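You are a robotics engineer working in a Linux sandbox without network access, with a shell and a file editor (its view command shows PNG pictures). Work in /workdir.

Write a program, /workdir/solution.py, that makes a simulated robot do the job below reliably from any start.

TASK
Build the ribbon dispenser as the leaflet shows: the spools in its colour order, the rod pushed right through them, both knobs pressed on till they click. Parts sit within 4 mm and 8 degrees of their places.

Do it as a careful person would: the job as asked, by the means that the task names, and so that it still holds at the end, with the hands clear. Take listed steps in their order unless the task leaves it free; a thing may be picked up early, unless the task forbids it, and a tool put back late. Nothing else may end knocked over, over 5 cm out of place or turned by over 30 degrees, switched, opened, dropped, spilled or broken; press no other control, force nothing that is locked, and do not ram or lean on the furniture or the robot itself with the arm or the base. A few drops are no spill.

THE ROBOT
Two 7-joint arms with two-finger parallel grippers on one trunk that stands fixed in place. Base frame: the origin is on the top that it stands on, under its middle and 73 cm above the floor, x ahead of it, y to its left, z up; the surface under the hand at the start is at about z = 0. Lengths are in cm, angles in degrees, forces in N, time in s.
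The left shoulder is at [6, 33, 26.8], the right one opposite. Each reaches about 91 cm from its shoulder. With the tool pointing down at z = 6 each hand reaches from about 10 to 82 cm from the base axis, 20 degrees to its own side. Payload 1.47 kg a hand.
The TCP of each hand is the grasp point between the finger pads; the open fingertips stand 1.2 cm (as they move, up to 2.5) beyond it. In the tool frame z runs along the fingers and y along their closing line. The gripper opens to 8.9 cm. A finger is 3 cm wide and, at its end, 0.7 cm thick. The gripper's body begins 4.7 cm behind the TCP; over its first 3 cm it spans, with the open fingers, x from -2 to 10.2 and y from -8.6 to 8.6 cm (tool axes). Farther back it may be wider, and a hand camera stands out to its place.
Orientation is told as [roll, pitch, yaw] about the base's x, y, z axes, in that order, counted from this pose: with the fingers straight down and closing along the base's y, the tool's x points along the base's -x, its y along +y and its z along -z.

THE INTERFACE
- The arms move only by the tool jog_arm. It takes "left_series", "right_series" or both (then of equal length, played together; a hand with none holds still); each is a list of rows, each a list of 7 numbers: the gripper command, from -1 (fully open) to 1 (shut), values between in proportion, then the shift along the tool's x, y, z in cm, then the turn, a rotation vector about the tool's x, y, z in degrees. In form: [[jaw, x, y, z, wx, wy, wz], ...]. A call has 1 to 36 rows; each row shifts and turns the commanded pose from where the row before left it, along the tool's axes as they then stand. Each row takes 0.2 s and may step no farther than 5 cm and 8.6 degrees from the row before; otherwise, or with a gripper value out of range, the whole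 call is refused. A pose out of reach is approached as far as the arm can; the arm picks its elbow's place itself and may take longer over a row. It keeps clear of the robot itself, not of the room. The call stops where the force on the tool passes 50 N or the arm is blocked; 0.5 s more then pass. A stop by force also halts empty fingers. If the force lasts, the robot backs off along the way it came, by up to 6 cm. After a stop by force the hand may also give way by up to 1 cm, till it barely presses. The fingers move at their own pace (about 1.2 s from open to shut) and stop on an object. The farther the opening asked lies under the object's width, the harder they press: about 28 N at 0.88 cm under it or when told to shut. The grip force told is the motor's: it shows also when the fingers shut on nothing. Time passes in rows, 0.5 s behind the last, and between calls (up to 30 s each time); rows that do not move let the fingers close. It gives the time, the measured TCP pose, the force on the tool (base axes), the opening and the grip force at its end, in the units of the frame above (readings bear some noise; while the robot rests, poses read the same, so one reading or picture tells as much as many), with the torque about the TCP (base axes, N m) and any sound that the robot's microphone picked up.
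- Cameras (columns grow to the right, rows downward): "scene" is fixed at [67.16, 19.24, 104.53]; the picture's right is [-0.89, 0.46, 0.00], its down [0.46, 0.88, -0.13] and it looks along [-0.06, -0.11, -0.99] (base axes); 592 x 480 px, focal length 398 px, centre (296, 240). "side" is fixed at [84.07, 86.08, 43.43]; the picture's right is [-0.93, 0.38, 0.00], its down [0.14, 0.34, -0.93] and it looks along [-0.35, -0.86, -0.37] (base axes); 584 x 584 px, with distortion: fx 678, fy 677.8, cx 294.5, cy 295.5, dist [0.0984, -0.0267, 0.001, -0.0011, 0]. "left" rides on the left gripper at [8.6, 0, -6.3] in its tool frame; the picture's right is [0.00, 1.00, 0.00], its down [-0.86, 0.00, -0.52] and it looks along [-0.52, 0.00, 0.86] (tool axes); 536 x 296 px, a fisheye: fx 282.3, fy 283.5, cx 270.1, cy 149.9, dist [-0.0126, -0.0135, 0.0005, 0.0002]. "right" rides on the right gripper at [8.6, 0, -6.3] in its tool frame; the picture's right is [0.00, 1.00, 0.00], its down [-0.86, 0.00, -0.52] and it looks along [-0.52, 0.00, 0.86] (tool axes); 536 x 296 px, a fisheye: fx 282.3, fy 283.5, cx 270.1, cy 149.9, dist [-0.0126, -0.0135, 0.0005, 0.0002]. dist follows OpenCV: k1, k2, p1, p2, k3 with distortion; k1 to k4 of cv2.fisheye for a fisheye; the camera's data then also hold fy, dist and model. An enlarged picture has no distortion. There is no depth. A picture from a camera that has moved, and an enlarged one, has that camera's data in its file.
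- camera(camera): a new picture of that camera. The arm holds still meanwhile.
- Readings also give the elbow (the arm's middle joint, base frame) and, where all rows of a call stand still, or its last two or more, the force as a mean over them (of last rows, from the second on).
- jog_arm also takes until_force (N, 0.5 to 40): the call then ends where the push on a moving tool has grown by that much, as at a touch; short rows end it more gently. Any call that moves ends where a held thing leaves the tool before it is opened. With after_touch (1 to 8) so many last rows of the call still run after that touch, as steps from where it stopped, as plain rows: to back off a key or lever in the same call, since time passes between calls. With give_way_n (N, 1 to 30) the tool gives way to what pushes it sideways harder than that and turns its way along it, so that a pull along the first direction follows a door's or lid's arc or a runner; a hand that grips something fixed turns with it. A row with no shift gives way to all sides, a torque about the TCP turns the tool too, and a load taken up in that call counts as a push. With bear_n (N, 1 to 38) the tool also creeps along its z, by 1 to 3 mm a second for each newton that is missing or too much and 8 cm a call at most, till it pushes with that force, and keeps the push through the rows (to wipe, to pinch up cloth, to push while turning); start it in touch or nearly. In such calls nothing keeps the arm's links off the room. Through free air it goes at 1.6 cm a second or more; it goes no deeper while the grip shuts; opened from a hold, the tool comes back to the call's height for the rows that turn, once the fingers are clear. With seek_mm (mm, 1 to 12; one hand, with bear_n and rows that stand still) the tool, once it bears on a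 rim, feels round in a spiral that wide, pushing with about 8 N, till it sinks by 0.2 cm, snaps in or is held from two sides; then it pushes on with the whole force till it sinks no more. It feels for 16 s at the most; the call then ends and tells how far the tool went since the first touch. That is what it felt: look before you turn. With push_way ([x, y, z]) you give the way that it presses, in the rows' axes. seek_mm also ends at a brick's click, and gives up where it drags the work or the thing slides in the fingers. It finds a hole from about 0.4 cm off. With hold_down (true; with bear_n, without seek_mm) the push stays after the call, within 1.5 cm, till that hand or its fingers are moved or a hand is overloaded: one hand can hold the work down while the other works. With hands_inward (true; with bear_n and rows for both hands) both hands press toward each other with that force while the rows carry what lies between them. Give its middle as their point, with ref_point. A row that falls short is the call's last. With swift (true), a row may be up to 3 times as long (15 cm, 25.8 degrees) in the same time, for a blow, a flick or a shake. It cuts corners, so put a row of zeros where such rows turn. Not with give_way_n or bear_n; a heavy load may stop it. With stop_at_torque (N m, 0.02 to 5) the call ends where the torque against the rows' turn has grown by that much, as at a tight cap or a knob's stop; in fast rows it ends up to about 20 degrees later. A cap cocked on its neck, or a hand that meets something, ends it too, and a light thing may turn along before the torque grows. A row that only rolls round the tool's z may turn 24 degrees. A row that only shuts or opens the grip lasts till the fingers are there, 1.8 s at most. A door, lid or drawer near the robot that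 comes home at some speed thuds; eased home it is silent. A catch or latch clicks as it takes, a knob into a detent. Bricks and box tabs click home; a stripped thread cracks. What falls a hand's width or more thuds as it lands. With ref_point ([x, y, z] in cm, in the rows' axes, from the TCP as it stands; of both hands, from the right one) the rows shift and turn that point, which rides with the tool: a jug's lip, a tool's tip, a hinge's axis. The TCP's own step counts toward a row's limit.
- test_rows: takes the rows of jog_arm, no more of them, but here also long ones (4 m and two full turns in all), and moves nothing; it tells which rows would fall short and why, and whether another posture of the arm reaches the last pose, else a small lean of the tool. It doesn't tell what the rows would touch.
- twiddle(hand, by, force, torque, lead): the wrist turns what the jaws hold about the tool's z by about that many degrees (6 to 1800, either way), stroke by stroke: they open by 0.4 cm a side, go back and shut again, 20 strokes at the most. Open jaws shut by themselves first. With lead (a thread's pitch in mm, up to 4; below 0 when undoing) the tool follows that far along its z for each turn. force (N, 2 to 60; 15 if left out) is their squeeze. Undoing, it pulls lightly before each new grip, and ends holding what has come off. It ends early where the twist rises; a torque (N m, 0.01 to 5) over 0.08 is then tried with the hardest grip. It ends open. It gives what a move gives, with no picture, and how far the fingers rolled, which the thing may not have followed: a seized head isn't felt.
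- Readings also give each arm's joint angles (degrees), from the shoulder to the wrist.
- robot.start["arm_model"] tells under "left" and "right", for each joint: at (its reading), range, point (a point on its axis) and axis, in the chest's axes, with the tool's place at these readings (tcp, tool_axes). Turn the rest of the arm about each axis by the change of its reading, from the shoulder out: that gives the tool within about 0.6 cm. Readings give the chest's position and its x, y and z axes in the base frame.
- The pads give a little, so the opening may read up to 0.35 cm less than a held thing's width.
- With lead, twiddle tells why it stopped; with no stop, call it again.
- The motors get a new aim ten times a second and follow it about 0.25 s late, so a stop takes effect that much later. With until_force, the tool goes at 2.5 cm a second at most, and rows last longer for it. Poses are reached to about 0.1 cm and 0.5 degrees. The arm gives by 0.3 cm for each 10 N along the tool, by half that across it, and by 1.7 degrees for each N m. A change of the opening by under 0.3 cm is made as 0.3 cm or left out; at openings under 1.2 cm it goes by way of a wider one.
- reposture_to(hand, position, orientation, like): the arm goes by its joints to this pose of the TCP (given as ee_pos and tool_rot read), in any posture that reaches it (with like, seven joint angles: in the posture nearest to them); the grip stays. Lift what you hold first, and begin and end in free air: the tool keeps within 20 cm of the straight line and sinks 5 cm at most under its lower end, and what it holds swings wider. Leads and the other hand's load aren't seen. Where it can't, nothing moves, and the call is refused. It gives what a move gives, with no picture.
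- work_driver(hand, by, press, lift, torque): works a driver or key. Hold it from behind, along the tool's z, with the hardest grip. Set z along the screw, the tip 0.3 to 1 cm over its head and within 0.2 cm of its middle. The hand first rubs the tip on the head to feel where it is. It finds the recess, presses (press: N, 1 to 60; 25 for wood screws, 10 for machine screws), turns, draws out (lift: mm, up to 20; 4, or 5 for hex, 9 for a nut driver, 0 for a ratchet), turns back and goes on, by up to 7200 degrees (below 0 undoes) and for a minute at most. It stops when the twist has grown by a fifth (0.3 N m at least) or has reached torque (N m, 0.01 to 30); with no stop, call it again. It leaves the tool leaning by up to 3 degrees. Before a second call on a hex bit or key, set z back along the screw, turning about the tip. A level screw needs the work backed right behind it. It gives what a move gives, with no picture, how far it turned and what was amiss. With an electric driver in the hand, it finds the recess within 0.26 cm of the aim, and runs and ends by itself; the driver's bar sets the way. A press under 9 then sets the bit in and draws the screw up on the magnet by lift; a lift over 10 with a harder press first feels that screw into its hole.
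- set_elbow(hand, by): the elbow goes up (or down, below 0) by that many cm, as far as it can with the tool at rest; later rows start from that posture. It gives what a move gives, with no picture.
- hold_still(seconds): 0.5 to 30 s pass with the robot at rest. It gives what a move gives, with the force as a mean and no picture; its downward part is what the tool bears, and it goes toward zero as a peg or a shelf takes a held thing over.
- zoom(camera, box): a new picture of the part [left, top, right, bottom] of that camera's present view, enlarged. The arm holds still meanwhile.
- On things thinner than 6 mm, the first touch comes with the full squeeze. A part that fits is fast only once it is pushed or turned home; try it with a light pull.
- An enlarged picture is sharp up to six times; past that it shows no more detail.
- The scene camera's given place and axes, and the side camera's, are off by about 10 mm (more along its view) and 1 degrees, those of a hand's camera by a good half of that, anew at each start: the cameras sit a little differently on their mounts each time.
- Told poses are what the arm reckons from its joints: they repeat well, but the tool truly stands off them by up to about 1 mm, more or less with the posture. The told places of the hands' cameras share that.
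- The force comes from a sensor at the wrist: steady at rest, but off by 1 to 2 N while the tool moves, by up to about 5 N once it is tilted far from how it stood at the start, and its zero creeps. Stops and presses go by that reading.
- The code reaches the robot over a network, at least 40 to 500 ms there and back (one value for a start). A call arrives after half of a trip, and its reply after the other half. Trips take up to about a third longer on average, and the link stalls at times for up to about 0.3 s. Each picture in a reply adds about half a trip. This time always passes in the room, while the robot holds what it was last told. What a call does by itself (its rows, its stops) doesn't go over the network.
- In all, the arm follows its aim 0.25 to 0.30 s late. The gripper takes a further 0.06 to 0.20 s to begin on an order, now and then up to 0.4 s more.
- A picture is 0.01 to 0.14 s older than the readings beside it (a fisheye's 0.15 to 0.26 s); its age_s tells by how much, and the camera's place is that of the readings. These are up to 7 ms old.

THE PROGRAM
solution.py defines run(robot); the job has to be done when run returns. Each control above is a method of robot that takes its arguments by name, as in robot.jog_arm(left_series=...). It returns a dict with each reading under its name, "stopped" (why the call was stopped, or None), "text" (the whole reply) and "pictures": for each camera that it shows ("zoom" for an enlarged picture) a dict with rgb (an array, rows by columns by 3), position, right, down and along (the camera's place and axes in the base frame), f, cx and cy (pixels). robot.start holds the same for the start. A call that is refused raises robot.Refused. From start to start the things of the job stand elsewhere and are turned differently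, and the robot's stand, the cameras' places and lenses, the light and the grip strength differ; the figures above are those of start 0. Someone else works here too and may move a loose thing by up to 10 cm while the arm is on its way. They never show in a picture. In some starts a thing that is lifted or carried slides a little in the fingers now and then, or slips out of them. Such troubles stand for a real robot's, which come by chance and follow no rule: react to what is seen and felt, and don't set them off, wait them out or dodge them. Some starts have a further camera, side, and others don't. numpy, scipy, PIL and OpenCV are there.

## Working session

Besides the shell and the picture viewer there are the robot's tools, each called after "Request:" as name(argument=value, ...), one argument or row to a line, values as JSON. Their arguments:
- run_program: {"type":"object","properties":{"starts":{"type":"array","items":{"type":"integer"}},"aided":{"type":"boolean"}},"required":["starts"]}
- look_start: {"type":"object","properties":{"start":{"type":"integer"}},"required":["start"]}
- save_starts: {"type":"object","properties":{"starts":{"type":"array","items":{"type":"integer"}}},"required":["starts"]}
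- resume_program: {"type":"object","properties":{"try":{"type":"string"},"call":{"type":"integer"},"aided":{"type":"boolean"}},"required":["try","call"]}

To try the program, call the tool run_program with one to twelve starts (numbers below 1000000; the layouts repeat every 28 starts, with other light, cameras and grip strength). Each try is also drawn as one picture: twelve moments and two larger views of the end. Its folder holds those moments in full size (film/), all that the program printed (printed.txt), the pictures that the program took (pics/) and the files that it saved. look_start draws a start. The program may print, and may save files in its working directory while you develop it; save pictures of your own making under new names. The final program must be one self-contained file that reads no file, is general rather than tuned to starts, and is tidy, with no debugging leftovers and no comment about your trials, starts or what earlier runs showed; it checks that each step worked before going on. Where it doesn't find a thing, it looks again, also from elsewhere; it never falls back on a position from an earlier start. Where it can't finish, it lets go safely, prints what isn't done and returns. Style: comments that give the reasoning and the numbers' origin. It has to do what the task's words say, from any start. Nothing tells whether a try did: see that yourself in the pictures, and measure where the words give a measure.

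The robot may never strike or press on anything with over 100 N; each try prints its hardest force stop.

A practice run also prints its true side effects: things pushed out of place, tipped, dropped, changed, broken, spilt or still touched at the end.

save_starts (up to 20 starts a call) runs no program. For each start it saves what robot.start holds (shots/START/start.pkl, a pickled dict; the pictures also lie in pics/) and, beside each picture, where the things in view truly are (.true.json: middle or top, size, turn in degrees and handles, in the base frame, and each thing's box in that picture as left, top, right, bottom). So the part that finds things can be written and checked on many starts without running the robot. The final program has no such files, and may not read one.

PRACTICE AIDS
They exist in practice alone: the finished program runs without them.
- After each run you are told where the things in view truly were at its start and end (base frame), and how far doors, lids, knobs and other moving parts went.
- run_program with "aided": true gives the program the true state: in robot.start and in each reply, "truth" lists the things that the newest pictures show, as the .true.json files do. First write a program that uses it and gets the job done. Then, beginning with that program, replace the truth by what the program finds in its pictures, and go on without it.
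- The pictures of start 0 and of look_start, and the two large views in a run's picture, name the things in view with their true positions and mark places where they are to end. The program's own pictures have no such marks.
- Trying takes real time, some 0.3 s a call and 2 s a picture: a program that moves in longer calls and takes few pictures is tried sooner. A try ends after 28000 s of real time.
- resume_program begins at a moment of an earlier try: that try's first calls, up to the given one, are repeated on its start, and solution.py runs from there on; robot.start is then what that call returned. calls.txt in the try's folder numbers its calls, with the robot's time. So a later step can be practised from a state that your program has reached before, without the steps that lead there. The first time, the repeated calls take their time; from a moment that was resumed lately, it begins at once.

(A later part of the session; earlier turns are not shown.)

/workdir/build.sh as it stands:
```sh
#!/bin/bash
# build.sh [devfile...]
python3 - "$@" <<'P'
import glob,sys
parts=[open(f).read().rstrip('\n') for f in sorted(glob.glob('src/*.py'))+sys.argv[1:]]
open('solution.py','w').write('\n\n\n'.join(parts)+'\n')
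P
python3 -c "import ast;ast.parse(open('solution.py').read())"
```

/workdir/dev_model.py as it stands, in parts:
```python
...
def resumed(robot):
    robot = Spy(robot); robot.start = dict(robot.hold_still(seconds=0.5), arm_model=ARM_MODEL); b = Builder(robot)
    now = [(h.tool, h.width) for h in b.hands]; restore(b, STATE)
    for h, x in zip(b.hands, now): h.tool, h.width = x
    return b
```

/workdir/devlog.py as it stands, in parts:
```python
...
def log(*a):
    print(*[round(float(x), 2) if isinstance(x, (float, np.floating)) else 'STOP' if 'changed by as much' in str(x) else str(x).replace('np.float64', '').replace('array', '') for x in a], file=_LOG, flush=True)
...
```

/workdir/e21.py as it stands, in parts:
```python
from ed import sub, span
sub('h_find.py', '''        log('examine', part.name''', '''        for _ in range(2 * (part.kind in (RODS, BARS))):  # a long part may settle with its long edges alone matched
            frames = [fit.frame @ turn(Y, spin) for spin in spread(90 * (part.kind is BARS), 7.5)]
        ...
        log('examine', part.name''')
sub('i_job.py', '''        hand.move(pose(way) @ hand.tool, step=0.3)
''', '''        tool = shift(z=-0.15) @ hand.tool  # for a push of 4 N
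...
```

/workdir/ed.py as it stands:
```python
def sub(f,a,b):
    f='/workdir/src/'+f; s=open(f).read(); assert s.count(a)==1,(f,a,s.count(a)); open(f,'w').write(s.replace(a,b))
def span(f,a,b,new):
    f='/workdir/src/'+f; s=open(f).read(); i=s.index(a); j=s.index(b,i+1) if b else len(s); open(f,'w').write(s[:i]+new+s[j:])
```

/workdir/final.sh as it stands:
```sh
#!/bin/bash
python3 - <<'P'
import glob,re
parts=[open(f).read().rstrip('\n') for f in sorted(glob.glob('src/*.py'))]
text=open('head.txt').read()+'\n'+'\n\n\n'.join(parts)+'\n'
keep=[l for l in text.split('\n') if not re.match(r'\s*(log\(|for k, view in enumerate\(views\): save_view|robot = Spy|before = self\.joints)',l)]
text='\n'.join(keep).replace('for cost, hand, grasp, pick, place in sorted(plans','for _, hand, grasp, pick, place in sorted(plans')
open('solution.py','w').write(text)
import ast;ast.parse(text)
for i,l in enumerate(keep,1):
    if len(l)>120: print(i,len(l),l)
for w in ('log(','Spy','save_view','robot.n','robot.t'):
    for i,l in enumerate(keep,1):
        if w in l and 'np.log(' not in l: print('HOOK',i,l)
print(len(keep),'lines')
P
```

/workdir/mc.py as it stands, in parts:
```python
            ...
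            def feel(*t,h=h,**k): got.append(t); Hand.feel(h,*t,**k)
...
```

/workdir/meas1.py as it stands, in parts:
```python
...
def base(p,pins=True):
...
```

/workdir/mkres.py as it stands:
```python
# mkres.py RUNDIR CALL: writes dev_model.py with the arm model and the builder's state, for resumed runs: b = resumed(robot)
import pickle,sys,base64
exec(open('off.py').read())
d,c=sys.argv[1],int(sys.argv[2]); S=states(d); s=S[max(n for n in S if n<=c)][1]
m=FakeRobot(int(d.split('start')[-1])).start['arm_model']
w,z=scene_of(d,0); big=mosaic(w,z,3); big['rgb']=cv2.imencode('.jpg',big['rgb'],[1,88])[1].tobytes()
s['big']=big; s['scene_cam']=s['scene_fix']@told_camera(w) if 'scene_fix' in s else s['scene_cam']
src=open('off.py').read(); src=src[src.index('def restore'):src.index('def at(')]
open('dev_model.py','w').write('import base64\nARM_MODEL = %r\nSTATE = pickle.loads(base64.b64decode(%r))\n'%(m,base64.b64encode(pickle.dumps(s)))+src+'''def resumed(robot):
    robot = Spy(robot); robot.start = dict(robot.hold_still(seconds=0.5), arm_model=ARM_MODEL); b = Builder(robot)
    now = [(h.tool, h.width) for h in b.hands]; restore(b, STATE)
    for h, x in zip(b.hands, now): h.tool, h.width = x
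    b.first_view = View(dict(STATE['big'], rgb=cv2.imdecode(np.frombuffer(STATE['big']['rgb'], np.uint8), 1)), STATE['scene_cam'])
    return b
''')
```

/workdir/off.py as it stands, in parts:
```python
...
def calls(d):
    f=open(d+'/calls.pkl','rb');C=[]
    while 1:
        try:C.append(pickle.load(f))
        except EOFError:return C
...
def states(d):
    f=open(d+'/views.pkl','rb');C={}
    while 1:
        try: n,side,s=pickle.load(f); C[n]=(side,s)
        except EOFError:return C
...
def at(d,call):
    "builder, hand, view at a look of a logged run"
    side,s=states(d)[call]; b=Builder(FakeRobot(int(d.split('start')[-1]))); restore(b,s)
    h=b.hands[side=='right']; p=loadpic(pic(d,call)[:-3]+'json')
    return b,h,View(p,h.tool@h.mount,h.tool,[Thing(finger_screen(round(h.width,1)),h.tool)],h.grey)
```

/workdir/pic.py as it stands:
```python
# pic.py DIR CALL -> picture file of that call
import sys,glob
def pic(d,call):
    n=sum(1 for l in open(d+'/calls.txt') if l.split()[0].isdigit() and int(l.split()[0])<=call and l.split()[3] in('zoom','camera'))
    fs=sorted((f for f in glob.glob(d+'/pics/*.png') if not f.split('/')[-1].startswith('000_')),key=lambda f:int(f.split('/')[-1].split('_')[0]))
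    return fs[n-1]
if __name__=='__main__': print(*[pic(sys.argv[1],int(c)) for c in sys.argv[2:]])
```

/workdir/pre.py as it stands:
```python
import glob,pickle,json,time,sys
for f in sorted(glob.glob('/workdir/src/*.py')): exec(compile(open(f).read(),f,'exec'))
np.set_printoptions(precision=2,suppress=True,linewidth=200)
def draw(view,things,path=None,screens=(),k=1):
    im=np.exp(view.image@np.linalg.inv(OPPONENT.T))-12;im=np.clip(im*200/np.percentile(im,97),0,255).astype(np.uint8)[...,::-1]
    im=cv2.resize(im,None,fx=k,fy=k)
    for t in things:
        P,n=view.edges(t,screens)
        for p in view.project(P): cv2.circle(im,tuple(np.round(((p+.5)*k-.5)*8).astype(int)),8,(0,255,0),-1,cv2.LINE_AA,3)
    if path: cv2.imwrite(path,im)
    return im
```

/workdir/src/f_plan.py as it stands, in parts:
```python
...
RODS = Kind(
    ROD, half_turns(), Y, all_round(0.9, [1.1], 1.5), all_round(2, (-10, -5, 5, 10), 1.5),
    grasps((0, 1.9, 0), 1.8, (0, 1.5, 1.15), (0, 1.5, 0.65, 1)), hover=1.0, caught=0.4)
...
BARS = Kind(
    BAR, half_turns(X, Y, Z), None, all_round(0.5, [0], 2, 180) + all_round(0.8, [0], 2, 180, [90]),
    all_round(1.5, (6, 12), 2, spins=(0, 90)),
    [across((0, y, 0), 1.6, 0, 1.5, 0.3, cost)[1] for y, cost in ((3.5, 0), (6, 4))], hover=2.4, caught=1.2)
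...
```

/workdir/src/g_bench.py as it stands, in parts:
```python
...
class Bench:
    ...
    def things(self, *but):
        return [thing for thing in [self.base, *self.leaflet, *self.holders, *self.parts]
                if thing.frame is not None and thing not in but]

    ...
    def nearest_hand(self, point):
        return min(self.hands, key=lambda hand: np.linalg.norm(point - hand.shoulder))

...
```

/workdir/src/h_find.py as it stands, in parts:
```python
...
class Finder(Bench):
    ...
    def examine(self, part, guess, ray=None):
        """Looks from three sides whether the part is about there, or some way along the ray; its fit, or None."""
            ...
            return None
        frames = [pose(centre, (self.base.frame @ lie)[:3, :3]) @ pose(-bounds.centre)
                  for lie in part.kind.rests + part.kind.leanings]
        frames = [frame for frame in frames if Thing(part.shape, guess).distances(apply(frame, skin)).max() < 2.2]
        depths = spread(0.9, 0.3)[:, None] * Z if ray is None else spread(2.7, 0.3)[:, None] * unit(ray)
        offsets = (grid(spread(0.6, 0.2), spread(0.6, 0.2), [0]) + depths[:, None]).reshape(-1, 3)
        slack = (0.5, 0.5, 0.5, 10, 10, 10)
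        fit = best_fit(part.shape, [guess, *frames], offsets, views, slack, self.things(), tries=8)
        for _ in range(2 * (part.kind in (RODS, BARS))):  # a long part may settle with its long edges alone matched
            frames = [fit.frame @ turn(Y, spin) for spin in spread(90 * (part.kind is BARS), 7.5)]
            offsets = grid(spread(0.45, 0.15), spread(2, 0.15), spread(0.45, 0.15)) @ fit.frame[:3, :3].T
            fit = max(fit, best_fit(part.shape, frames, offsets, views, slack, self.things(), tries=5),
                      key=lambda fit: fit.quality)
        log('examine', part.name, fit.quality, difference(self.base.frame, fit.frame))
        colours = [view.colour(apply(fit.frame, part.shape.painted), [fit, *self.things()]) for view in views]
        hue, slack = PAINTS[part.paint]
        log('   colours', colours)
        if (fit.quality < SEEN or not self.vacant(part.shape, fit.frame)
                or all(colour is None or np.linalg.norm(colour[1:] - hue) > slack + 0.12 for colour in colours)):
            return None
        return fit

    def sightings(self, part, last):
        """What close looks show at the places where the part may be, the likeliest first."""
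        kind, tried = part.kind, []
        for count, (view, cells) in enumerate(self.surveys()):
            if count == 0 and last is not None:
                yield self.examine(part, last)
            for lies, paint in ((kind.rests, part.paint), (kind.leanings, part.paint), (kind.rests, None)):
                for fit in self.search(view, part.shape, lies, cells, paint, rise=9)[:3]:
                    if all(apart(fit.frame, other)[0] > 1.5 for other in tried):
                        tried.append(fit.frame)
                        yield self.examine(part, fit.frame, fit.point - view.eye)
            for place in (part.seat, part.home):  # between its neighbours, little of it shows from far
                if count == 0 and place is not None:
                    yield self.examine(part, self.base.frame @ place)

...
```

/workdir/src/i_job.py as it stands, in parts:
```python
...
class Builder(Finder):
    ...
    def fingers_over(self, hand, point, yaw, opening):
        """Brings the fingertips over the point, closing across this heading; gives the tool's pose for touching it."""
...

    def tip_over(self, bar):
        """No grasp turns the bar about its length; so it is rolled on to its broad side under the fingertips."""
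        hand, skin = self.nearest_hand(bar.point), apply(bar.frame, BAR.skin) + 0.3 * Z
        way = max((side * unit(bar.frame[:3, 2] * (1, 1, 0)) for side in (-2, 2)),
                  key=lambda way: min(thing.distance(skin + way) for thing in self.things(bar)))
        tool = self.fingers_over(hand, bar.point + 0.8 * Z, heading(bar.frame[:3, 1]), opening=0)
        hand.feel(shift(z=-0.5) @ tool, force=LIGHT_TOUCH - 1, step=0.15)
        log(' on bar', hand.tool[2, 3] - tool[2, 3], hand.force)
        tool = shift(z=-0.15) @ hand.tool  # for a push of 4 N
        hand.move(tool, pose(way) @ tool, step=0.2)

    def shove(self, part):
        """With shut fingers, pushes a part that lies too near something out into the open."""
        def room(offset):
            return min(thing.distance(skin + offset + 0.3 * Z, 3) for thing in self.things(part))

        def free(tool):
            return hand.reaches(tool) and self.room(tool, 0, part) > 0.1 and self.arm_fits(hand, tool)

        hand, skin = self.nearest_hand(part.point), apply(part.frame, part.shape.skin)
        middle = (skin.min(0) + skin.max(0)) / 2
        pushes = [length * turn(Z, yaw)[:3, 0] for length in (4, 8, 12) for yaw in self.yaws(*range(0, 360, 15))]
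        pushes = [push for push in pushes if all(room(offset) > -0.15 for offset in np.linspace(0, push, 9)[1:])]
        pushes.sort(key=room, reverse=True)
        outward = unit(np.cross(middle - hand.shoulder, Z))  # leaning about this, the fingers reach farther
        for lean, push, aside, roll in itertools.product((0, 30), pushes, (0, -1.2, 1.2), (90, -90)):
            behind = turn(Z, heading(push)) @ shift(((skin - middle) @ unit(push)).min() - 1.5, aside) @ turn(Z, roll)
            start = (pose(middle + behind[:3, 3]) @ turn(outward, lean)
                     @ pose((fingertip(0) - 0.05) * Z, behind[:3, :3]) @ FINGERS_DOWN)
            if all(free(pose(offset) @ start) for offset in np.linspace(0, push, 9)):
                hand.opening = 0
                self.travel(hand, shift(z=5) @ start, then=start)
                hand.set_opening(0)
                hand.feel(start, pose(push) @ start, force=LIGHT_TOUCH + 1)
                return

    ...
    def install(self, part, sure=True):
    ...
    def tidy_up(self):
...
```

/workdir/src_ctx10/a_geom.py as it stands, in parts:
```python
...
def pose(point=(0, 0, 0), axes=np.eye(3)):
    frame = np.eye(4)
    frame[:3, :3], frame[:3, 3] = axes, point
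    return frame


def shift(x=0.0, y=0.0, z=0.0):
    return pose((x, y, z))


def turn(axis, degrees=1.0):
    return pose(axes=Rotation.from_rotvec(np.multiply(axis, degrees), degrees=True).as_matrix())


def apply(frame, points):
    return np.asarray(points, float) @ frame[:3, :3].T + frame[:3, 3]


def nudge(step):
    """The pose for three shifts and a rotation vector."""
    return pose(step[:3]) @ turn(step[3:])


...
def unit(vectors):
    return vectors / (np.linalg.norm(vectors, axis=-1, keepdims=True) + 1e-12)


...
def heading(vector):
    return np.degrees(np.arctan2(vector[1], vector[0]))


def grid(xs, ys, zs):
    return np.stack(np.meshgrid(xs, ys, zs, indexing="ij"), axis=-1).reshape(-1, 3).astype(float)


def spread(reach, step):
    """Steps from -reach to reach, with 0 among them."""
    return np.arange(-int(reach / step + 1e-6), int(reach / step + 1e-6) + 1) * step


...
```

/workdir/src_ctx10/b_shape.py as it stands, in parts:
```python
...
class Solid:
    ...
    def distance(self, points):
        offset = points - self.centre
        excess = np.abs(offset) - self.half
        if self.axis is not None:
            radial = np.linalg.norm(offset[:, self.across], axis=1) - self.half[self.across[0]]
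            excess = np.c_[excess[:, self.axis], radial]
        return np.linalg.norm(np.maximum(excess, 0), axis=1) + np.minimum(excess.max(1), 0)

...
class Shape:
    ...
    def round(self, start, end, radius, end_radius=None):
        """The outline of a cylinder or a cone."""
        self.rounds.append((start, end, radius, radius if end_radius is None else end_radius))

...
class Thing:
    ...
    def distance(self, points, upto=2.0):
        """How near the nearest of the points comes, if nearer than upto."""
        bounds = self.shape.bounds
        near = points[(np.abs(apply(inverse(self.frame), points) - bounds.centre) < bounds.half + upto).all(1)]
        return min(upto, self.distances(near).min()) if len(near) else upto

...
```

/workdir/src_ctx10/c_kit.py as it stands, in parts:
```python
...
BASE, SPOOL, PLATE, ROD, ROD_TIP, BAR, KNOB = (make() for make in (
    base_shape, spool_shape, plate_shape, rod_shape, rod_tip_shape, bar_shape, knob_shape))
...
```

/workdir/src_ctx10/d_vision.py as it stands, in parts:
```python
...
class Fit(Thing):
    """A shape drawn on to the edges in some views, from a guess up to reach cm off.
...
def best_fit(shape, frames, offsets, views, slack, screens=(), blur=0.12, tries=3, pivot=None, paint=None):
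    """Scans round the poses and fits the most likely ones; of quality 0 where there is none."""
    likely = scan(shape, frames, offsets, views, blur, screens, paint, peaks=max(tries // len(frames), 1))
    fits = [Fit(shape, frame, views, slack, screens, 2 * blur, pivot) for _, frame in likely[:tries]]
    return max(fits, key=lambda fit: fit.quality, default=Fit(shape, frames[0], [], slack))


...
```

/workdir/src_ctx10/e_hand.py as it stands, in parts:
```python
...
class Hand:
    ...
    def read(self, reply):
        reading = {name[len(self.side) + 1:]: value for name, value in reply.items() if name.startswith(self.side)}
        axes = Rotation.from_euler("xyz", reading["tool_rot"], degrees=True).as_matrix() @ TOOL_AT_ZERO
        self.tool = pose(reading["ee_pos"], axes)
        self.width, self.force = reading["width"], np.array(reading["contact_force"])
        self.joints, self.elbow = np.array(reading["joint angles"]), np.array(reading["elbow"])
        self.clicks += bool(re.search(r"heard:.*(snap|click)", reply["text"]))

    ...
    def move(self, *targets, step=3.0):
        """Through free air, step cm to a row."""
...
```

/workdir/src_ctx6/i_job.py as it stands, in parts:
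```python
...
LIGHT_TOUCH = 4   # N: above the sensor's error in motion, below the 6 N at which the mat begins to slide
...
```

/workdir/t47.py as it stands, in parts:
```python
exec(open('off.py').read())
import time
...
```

```bash
cd /workdir && cat > e22.py <<'E'
from ed import sub, span
span('h_find.py', '''        for _ in range(2 * (part.kind in (RODS, BARS)))''', '''        log('examine', part.name''', '''        if part.kind in (RODS, BARS) and not (fit := self.match_ends(fit, views, slack)):
            return None
''')
sub('h_find.py', '''    def sightings(self''', '''    def match_ends(self, fit, views, slack):
        """A long part fits any long edge. Gives a fit near by that its ends bear out as well, or None."""
        for _ in range(2):
            frames = [fit.frame @ turn(Y, spin) for spin in spread(90 * (fit.shape is BAR), 7.5)]
            offsets = grid(spread(0.45, 0.15), spread(2, 0.15), spread(0.45, 0.15)) @ fit.frame[:3, :3].T
            fit = max(fit, best_fit(fit.shape, frames, offsets, views, slack, self.things(), tries=5),
                      key=lambda fit: fit.quality)
        moved = [Fit(fit.shape, fit.frame @ shift(y=along), views, [1e-4] * 6, self.things()) for along in (-1.5, 1.5)]
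        log('  ends', fit.quality, [round(float(f.quality), 2) for f in moved])
        return fit if all(fit.quality > other.quality + 0.2 for other in moved) else None

    def sightings(self''')
E
python3 e22.py; sed -i 's/((4,8),/((4,30),/' t47.py; cat >> t47.py <<'E'
for d in glob.glob('runs/0[234]*_start*'):
    try: G=[l for l in open(d+'/log.txt') if l.startswith('examine rod')]; S=states(d)
    except Exception: continue
    if not G: continue
    C=[c for c in sorted(S) if S[c][1]['parts'] and S[c][1]['parts'][12][0] is None and S[c][1]['parts'][12][1] is not None and not any(h['load'] for h in S[c][1]['hands'])]
    l=G[0]; g=[float(x) for x in l[l.index('[')+1:l.index(']')].split()]; print(d,C[:3],l.strip())
    try: V=[at(d,c) for c in C[:3]]
    except Exception as e: print(e); continue
    b=V[0][0]; it=iter([v[2] for v in V]); b.go_and_see=lambda *a,**k:True
    for h in b.hands: h.look=lambda p=None: next(it)
    try: b.examine(b.parts[12], b.base.frame@nudge(np.array(g)))
    except StopIteration: pass
E
timeout 570 python3 t47.py | grep -E "ends|^runs|^[0-9]" | cut -c1-130 | paste - - | cut -c1-190
```

```text
4 [239, 244, 248] [13.02, 0.06, -0.26, -5.82, -6.86, -173.03]	  ends 0.9111199845647512 [0.36, 0.33]
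4 [253, 257, 261] [13.53, 0.7, 0.91, -2.35, -7.25, -174.68]	  ends 0.8874021979219975 [0.38, 0.32]
4 [266, 270, 274] [5.98, -0.6, -0.21, 120.39, -0.61, -123.41]	  ends 0.6272521533028278 [0.48, 0.58]
4 [279, 283, 287] [18.5, 0.41, -2.5, 0.17, 12.39, -0.02]	  ends 0.30441818239152973 [0.25, 0.3]
4 [300, 317, 334] [22.39, 24.2, -2.85, -1.05, 89.61, -0.29]	  ends 0.6090213550083602 [0.6, 0.58]
4 [342, 346, 350] [21.91, -26.49, -2.67, -0.51, 92.14, -0.26]	  ends 0.6807477526040168 [0.65, 0.68]
4 [363, 380, 397] [22.34, 21.7, -3.22, -0.18, 88.35, -0.03]	  ends 0.5982362386554926 [0.58, 0.59]
4 [423, 439, 455] [22.56, 26.94, -1.84, 120.79, -8.84, -121.89]	  ends 0.701268156777869 [0.71, 0.66]
4 [483, 498, 518] [22.54, 15.79, -1.49, 0.65, 85.67, 3.01]	  ends 0.7112900086436711 [0.7, 0.66]
4 [544, 561, 578] [22.37, 18.86, -2.91, -0.2, 87.33, -0.05]	  ends 0.6631088607120573 [0.71, 0.65]
4 [587, 591, 597] [27.15, -2.09, 0.1, 126.18, -7.18, -121.18]	  ends 0.48573777936095563 [0.48, 0.47]
4 [603, 610, 614] [27.26, -48.74, -1.66, -0.24, 92.78, -0.21]	  ends 0.6068145658328065 [0.59, 0.61]
4 [618, 623, 627] [26.57, -35.72, -3.07, 117.77, -13.26, -123.06]	  ends 0.5566263604927799 [0.53, 0.53]
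4 [631, 636, 640] [26.57, -41.88, -1.84, 9.68, 99.44, 7.75]	  ends 0.5505449374171457 [0.54, 0.54]
4 [644, 650, 654] [22.99, -0.09, -2.91, 0.06, 80.95, 0.07]	  ends 0.8256398018699622 [0.81, 0.83]
4 [659, 665, 669] [22.88, -23.5, -3.05, 120.62, -6.79, -126.82]	  ends 0.6867020330485547 [0.68, 0.68]
4 [673, 677, 692] [26.48, 30.47, -3.5, 117.42, -13.28, -123.22]	  ends 0.6014126650622259 [0.58, 0.55]
4 [710, 730, 758] [26.34, 25.59, -2.78, -0.18, 99.7, -0.13]	  ends 0.5712999620727485 [0.56, 0.57]
4 [775, 795, 806] [26.5, -22.86, -3.44, 7.43, 90.7, 7.44]	  ends 0.6498122925538818 [0.63, 0.63]
4 [810, 814, 819] [26.66, -30.49, -2.87, 10.31, 93.64, 9.79]	  ends 0.5423874833224498 [0.52, 0.53]
4 [823, 827, 833] [22.92, 4.3, -2.99, -0.1, 83.01, -0.04]	  ends 0.8816044809107773 [0.85, 0.88]
4 [848, 866, 886] [27.25, 1.49, -0.54, -0.08, 98.62, -0.1]	  ends 0.5125759156955946 [0.5, 0.52]
4 [902, 908, 914] [22.84, 0.75, -3.01, 0.19, 90.77, 0.21]	  ends 0.6550030035606847 [0.65, 0.64]
4 [921, 926, 932] [6.86, -2.71, -0.46, 0.73, 90.22, 0.36]	  ends 0.8411061509060197 [0.86, 0.78]
4 [937, 940, 944] [13.07, -9.71, -1.19, -3.23, 87.32, 3.3]	  ends 0.4517743881246945 [0.42, 0.45]
4 [948, 953, 957] [7.56, -1.12, 0.75, 115.81, -6.99, -120.37]	  ends 0.4928770989766736 [0.47, 0.43]
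4 [962, 967, 971] [12.73, -3.5, -0.2, 121.28, -10.89, -117.63]	  ends 0.3830261334086811 [0.36, 0.37]
4 [975, 980, 984] [7.36, -1.37, -2.01, -0.06, 78.24, -0.03]	  ends 0.6753808361150151 [0.64, 0.54]
2 [109, 113, 119] [14.33, 0.12, -0.36, 4.47, 11.56, 12.33]	  ends 0.9040090238208167 [0.39, 0.33]
3 [134, 138, 144] [14.52, -0.15, -0.17, 16.28, 8.69, 171.73]	  ends 0.8561498672524206 [0.35, 0.31]
26 [110, 114, 119] [15.89, -0.41, -1.78, -4.86, 0.58, 175.71]	  ends 0.9071507490420629 [0.39, 0.4]
6 [148, 153, 157] [9.31, 0.16, -1.31, -0.26, 90.45, 0.24]	  ends 0.7383902033815967 [0.48, 0.49]
runs/035_start2061 [515, 519, 524] examine rod 0.77 [-0.06 13.84  1.17  0.88 -0.    0.01]	  ends 0.7696017579532747 [-0.32, 0.09]
runs/022_start1035 [80, 84, 90] examine rod 0.78 [12.82 12.66 -0.23  0.09 -0.2   0.01]	  ends 0.07338737215996645 [0.04, 0.0]
runs/037_start2817 [632, 637, 641] examine rod 0.8 [ 0.17 35.7  -1.1  -6.59 -0.01 -0.16]	  ends 0.8041160160165456 [0.33, 0.43]
runs/039_start2818 [765, 779, 792] examine rod 0.76 [12.87 13.39 -0.06 -1.23 -0.    0.31]	  ends 0.7751469516582913 [0.31, 0.48]
runs/021_start1067 [506, 510, 514] examine rod 0.56 [-0.   15.12  1.28 -1.21  0.    0.02]	  ends 0.5678356092723846 [-0.18, 0.01]
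runs/021_start1035 [490, 494, 498] examine rod 0.38 [  -0.46    8.86   -0.49   -0.     -1.32 -179.88]	  ends 0.4930538492537699 [0.45, 0.44]
runs/025_start1010 [430, 434, 438] examine rod 0.71 [ 0.33 39.96 -1.94 -4.09 -0.02 -0.54]	  ends 0.8144873310750894 [0.37, 0.5]
runs/021_start1046 [641, 645, 651] examine rod 0.83 [ 0.02 23.74  0.56 -4.11  0.08 -0.4 ]	  ends 0.8339983028369927 [0.14, 0.38]
runs/040_start2818 [138, 152, 165] examine rod 0.69 [12.86 12.68 -0.32 -0.11  0.39  0.41]	  ends 0.10365126338069305 [0.05, 0.05]
```

```bash
cd /workdir && python3 -c "
from ed import sub
sub('h_find.py','other.quality + 0.2 for','other.quality + 0.12 for')" && cat > dev_res.py <<'E'
def run(robot):
    b = resumed(robot)
    bar = b.parts[13]; bar.frame = None
    b.install(bar, sure=False)
    b.tidy_up()
    log('END', b.robot.n, b.robot.t, [h.clicks for h in b.hands])
E
python3 mkres.py runs/042_start6 158; ./build.sh devlog.py dev_model.py dev_res.py
```

```text
(no output)
```

Request:
resume_program(
  try="042_start6",
  call=158,
)

```text
start 6: the program crashed; ended at 750 s after 293 calls; force stops 0; side effects: none; picture: runs/043_start6/film.png
truly, at the start (base frame, cm): dispenser end plate middle [44.0, -32.0, 4.7], turned 90.0 degrees; dispenser end plate middle [44.0, -26.0, 4.7], turned 90.0 degrees; red ribbon spool middle [57.2, -24.8, 4.0], turned 90.0 degrees; orange ribbon spool middle [57.3, 25.0, 4.0], turned 90.0 degrees; yellow ribbon spool middle [57.2, -33.2, 4.0], turned 90.0 degrees; green ribbon spool middle [57.3, 16.6, 4.0], turned 90.0 degrees; teal ribbon spool middle [57.2, -20.6, 4.0], turned 90.0 degrees; blue ribbon spool middle [57.3, 33.4, 4.0], turned 90.0 degrees; purple ribbon spool middle [57.2, -37.4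, 4.0], turned 90.0 degrees; pink ribbon spool middle [57.3, 29.2, 4.0], turned 90.0 degrees; white ribbon spool middle [57.2, -29.0, 4.0], turned 90.0 degrees; black ribbon spool middle [57.3, 20.8, 4.0], turned 90.0 degrees; dispenser rod middle [53.9, -2.1, 3.1], turned 90.0 degrees; ribbon guide bar middle [60.0, -2.0, 1.6], turned 90.0 degrees; push-on knob middle [48.0, 20.0, 2.0], turned 90.0 degrees; push-on knob middle [48.0, 27.0, 2.0], turned 90.0 degrees
truly, at the end (base frame, cm): dispenser end plate middle [44.0, -32.0, 4.7], turned 90.0 degrees; dispenser end plate middle [44.0, -26.0, 4.7], turned 90.0 degrees; red ribbon spool middle [57.2, -24.8, 4.0], turned 90.0 degrees; orange ribbon spool middle [57.3, 25.0, 4.0], turned 90.0 degrees; yellow ribbon spool middle [57.2, -33.2, 4.0], turned 90.0 degrees; green ribbon spool middle [57.3, 16.6, 4.0], turned 90.0 degrees; teal ribbon spool middle [57.2, -20.6, 4.0], turned 90.0 degrees; blue ribbon spool middle [57.3, 33.4, 4.0], turned 90.0 degrees; purple ribbon spool middle [57.2, -37.4, 4.0], turned 90.0 degrees; pink ribbon spool middle [57.3, 29.2, 4.0], turned 90.0 degrees; white ribbon spool middle [57.2, -29.0, 4.0], turned 90.0 degrees; black ribbon spool middle [57.3, 20.8, 4.0], turned 90.0 degrees; dispenser rod middle [54.0, -2.1, 3.1], turned 90.0 degrees; ribbon guide bar middle [48.5, -1.7, 1.9], turned 89.0 degrees; push-on knob middle [48.0, 20.0, 2.0], turned 90.0 degrees; push-on knob middle [48.0, 27.0, 2.0], turned 90.0 degrees
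guide bar: the guide bar lay on its narrow side
guide bar: the guide bar lay on its narrow side
guide bar: the guide bar lay on its narrow side
guide bar: the guide bar lay on its narrow side
guide bar: the guide bar lay on its narrow side
guide bar: the guide bar lay on its narrow side
guide bar: the guide bar lay on its narrow side
Traceback (most recent call last):
  File "solution.py", line 2333, in run
    b.install(bar, sure=False)
    ~~~~~~~~~^^^^^^^^^^^^^^^^^
  File "solution.py", line 2165, in install
    raise Lost(f"the {part.name} can't be put in its place")
<run_path>.Lost: the guide bar can't be put in its place
```

```bash
cd /workdir; grep -E "examine|on bar|MISHAP|ends|search" runs/043_start6/log.txt | cut -c1-150 | head -40; python3 - <<'E'
exec(open('off.py').read())
C=calls('runs/043_start6')
L=[int(l.split()[-1]) for l in open('runs/043_start6/log.txt') if l.startswith('MISHAP')]
for n,name,k,r in C:
    if any(m-1<=n<=m for m in L[:3]):
        s='left' if 'left_series' in k else 'right'; print(n,name,r[s+'_ee_pos'],r[s+'_contact_force'],r[s+'_tool_rot'])
E
```

```text
  search [0.78, 0.78, 0.37, 0.33, 0.27, 0.25, 0.27, 0.29]
  ends 0.74 [0.48, 0.49]
examine guide bar 0.74 [ 9.29  0.17 -1.37 -0.27 90.31  0.25]
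 on bar -0.07 [0.2 0.  0.3]
MISHAP the guide bar lay on its narrow side 34
  ends 0.79 [0.52, 0.56]
examine guide bar 0.79 [ 7.4   0.11 -1.35 -1.36 91.11  1.17]
 on bar -0.06 [ 0.  -0.4  1.1]
MISHAP the guide bar lay on its narrow side 66
  ends 0.62 [0.55, 0.59]
  search [0.67, 0.63, 0.36, 0.39, 0.32, 0.34, 0.35, 0.31]
  ends 0.75 [0.5, 0.5]
examine guide bar 0.75 [ 9.3   0.14 -1.39 -1.4  90.35  1.26]
 on bar -0.03 [ 0.2 -0.4  0.6]
MISHAP the guide bar lay on its narrow side 112
  ends 0.58 [0.49, 0.58]
  search [0.66, 0.78, 0.43, 0.26, 0.31, 0.36, 0.28, 0.34]
  ends 0.8 [0.5, 0.61]
examine guide bar 0.8 [ 7.33  0.03 -1.4  -1.73 90.56  1.71]
 on bar -0.03 [ 0.1 -0.2  1.4]
MISHAP the guide bar lay on its narrow side 156
  ends 0.48 [0.19, 0.32]
examine guide bar 0.48 [  7.18   0.37  -1.42 -88.58   3.84 147.1 ]
  search [0.81, 0.81, 0.35, 0.34, 0.4, 0.36, 0.3, 0.31]
  ends 0.76 [0.5, 0.5]
examine guide bar 0.76 [ 9.31  0.19 -1.37 -1.81 90.35  1.71]
 on bar -0.05 [0.2 0.1 0.7]
MISHAP the guide bar lay on its narrow side 202
  ends 0.56 [0.47, 0.58]
  search [0.66, 0.78, 0.42, 0.32, 0.42, 0.47, 0.45, 0.35]
  ends 0.81 [0.5, 0.6]
examine guide bar 0.81 [ 7.32  0.1  -1.4  -1.69 90.61  1.74]
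 on bar -0.04 [ 0.5 -0.6  1.1]
MISHAP the guide bar lay on its narrow side 246
  ends 0.45 [0.34, 0.19]
  search [0.78, 0.78, 0.3, 0.26, 0.31, 0.28, 0.28, 0.27]
  ends 0.74 [0.49, 0.5]
examine guide bar 0.74 [ 9.35  0.22 -1.37  0.82 89.97 -0.82]
 on bar -0.05 [ 0.3 -0.3  0.8]
MISHAP the guide bar lay on its narrow side 292
33 jog_arm [50.44, -1.84, 5.18] [0.2, 0.0, 0.3] [0.3, 0.0, -89.8]
34 jog_arm [48.59, -1.88, 5.18] [2.1, -0.2, 3.7] [0.5, 0.0, -89.8]
65 jog_arm [48.49, -1.88, 5.2] [0.0, -0.4, 1.1] [0.0, -0.2, -88.3]
66 jog_arm [50.44, -1.83, 5.19] [-1.2, 0.2, 3.1] [0.0, -0.1, -88.2]
111 jog_arm [50.47, -1.84, 5.19] [0.2, -0.4, 0.6] [0.3, -0.1, -88.3]
112 jog_arm [48.62, -1.93, 5.19] [2.0, -0.3, 3.3] [0.6, 0.0, -88.4]
```

```bash
cd /workdir && cat > e23.py <<'E'
from ed import sub, span
span('i_job.py', '''    def tip_over(self''', '''    def shove(self''', '''    def tip_over(self, bar):
        """No grasp turns the bar about its length; so it is rolled on to its broad side under the fingertips.

        They bear on the leading half of its top alone. Covering all of it, they would hold it upright.
        """
        hand, skin = self.nearest_hand(bar.point), apply(bar.frame, BAR.skin) + 0.3 * Z
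        way = max((side * unit(bar.frame[:3, 2] * (1, 1, 0)) for side in (-1, 1)),
                  key=lambda way: min(thing.distance(skin + 1.6 * way) for thing in self.things(bar)))
        tool = self.fingers_over(hand, bar.point + 0.8 * (Z + way), heading(bar.frame[:3, 1]), opening=0)
        hand.feel(shift(z=-0.5) @ tool, force=LIGHT_TOUCH - 1, step=0.15)
        log(' on bar', hand.tool[2, 3] - tool[2, 3], hand.force)
        tool = shift(z=-0.15) @ hand.tool  # for a push of 4 N
        hand.move(tool, pose(1.4 * way) @ tool, step=0.2)

''')
E
python3 e23.py; sed -i 's/^    b.install(bar, sure=False)/    with contextlib.suppress(Lost): b.install(bar, sure=False)/' dev_res.py; ./build.sh devlog.py dev_model.py dev_res.py
```

```text
(no output)
```

Request:
resume_program(
  try="042_start6",
  call=158,
)

```text
start 6: the program ran to its end; ended at 571 s after 189 calls; force stops 0; side effects: none; picture: runs/044_start6/film.png
truly, at the start (base frame, cm): dispenser end plate middle [44.0, -32.0, 4.7], turned 90.0 degrees; dispenser end plate middle [44.0, -26.0, 4.7], turned 90.0 degrees; red ribbon spool middle [57.2, -24.8, 4.0], turned 90.0 degrees; orange ribbon spool middle [57.3, 25.0, 4.0], turned 90.0 degrees; yellow ribbon spool middle [57.2, -33.2, 4.0], turned 90.0 degrees; green ribbon spool middle [57.3, 16.6, 4.0], turned 90.0 degrees; teal ribbon spool middle [57.2, -20.6, 4.0], turned 90.0 degrees; blue ribbon spool middle [57.3, 33.4, 4.0], turned 90.0 degrees; purple ribbon spool middle [57.2, -37.4, 4.0], turned 90.0 degrees; pink ribbon spool middle [57.3, 29.2, 4.0], turned 90.0 degrees; white ribbon spool middle [57.2, -29.0, 4.0], turned 90.0 degrees; black ribbon spool middle [57.3, 20.8, 4.0], turned 90.0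 degrees; dispenser rod middle [53.9, -2.1, 3.1], turned 90.0 degrees; ribbon guide bar middle [60.0, -2.0, 1.6], turned 90.0 degrees; push-on knob middle [48.0, 20.0, 2.0], turned 90.0 degrees; push-on knob middle [48.0, 27.0, 2.0], turned 90.0 degrees
truly, at the end (base frame, cm): dispenser end plate middle [44.0, -32.0, 4.7], turned 90.0 degrees; dispenser end plate middle [44.0, -26.0, 4.7], turned 90.0 degrees; red ribbon spool middle [57.2, -24.8, 4.0], turned 90.0 degrees; orange ribbon spool middle [57.3, 25.0, 4.0], turned 90.0 degrees; yellow ribbon spool middle [57.2, -33.2, 4.0], turned 90.0 degrees; green ribbon spool middle [57.3, 16.6, 4.0], turned 90.0 degrees; teal ribbon spool middle [57.2, -20.6, 4.0], turned 90.0 degrees; blue ribbon spool middle [57.3, 33.4, 4.0], turned 90.0 degrees; purple ribbon spool middle [57.2, -37.4, 4.0], turned 90.0 degrees; pink ribbon spool middle [57.3, 29.2, 4.0], turned 90.0 degrees; white ribbon spool middle [57.2, -29.0, 4.0], turned 90.0 degrees; black ribbon spool middle [57.3, 20.8, 4.0], turned 90.0 degrees; dispenser rod middle [54.0, -2.1, 3.1], turned 90.0 degrees; ribbon guide bar middle [46.2, -2.0, 4.1], turned 90.0 degrees; push-on knob middle [48.0, 20.0, 2.0], turned 90.0 degrees; push-on knob middle [48.0, 27.0, 2.0], turned 90.0 degrees
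guide bar: the guide bar lay on its narrow side
guide bar: no grasp for the guide bar where it lay
guide bar: no grasp for the guide bar where it lay
```

```bash
cd /workdir; grep -E "examine|on bar|MISHAP|ends|plan|measure|load|down|grip" runs/044_start6/log.txt | cut -c1-150 | head -40
```

```text
  ends 0.75 [0.49, 0.49]
examine guide bar 0.75 [ 9.3   0.18 -1.39 -0.29 90.33  0.26]
 on bar -0.02 [-0.1  0.1  1. ]
MISHAP the guide bar lay on its narrow side 34
  ends 0.59 [0.32, 0.24]
examine guide bar 0.59 [ 8.69  0.11 -0.53  6.68  2.35 -3.03]
  ends 0.94 [0.36, 0.37]
examine guide bar 0.94 [ 8.08  0.14 -1.71 -0.   -0.36  0.23]
MISHAP no grasp for the guide bar where it lay 79
  ends 0.94 [0.37, 0.39]
examine guide bar 0.94 [ 8.06 -3.19 -1.7   0.04  0.29 -0.04]
MISHAP no grasp for the guide bar where it lay 112
  ends 0.39 [0.36, 0.33]
  ends 0.95 [0.39, 0.37]
examine guide bar 0.95 [  8.13 -14.24  -1.7    0.05   0.98   0.04]
plan guide bar right 5.99 (([ 0.05,  0.98, -0.  ]), (-107.04798201105137)) (([ 0., -0.,  0.]), (-124.35555079291409)) 16 4
measure guide bar 0.96 [ 49.27 -16.23   1.69] [ 0.03  0.02 -0.   -0.05 -0.    0.07]
 grip 1.59 [-0.2 -0.2  0.6]
 load 0.91 [ 0.01  0.01 -0.   -0.    0.62  0.06] 1.59
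 down True 0.04 [-0.05 -0.    0.01 -0.18  0.52 -0.04] [0.6 0.  0.6]
measure guide bar 0.91 [46.36 -1.95  4.18] [ 0.02  0.07 -0.01 -0.03  0.    0.  ]
```

```bash
cd /workdir && ./final.sh && python3 chk.py && ./build.sh devlog.py
```

```text
2230 lines
undefined set()
```

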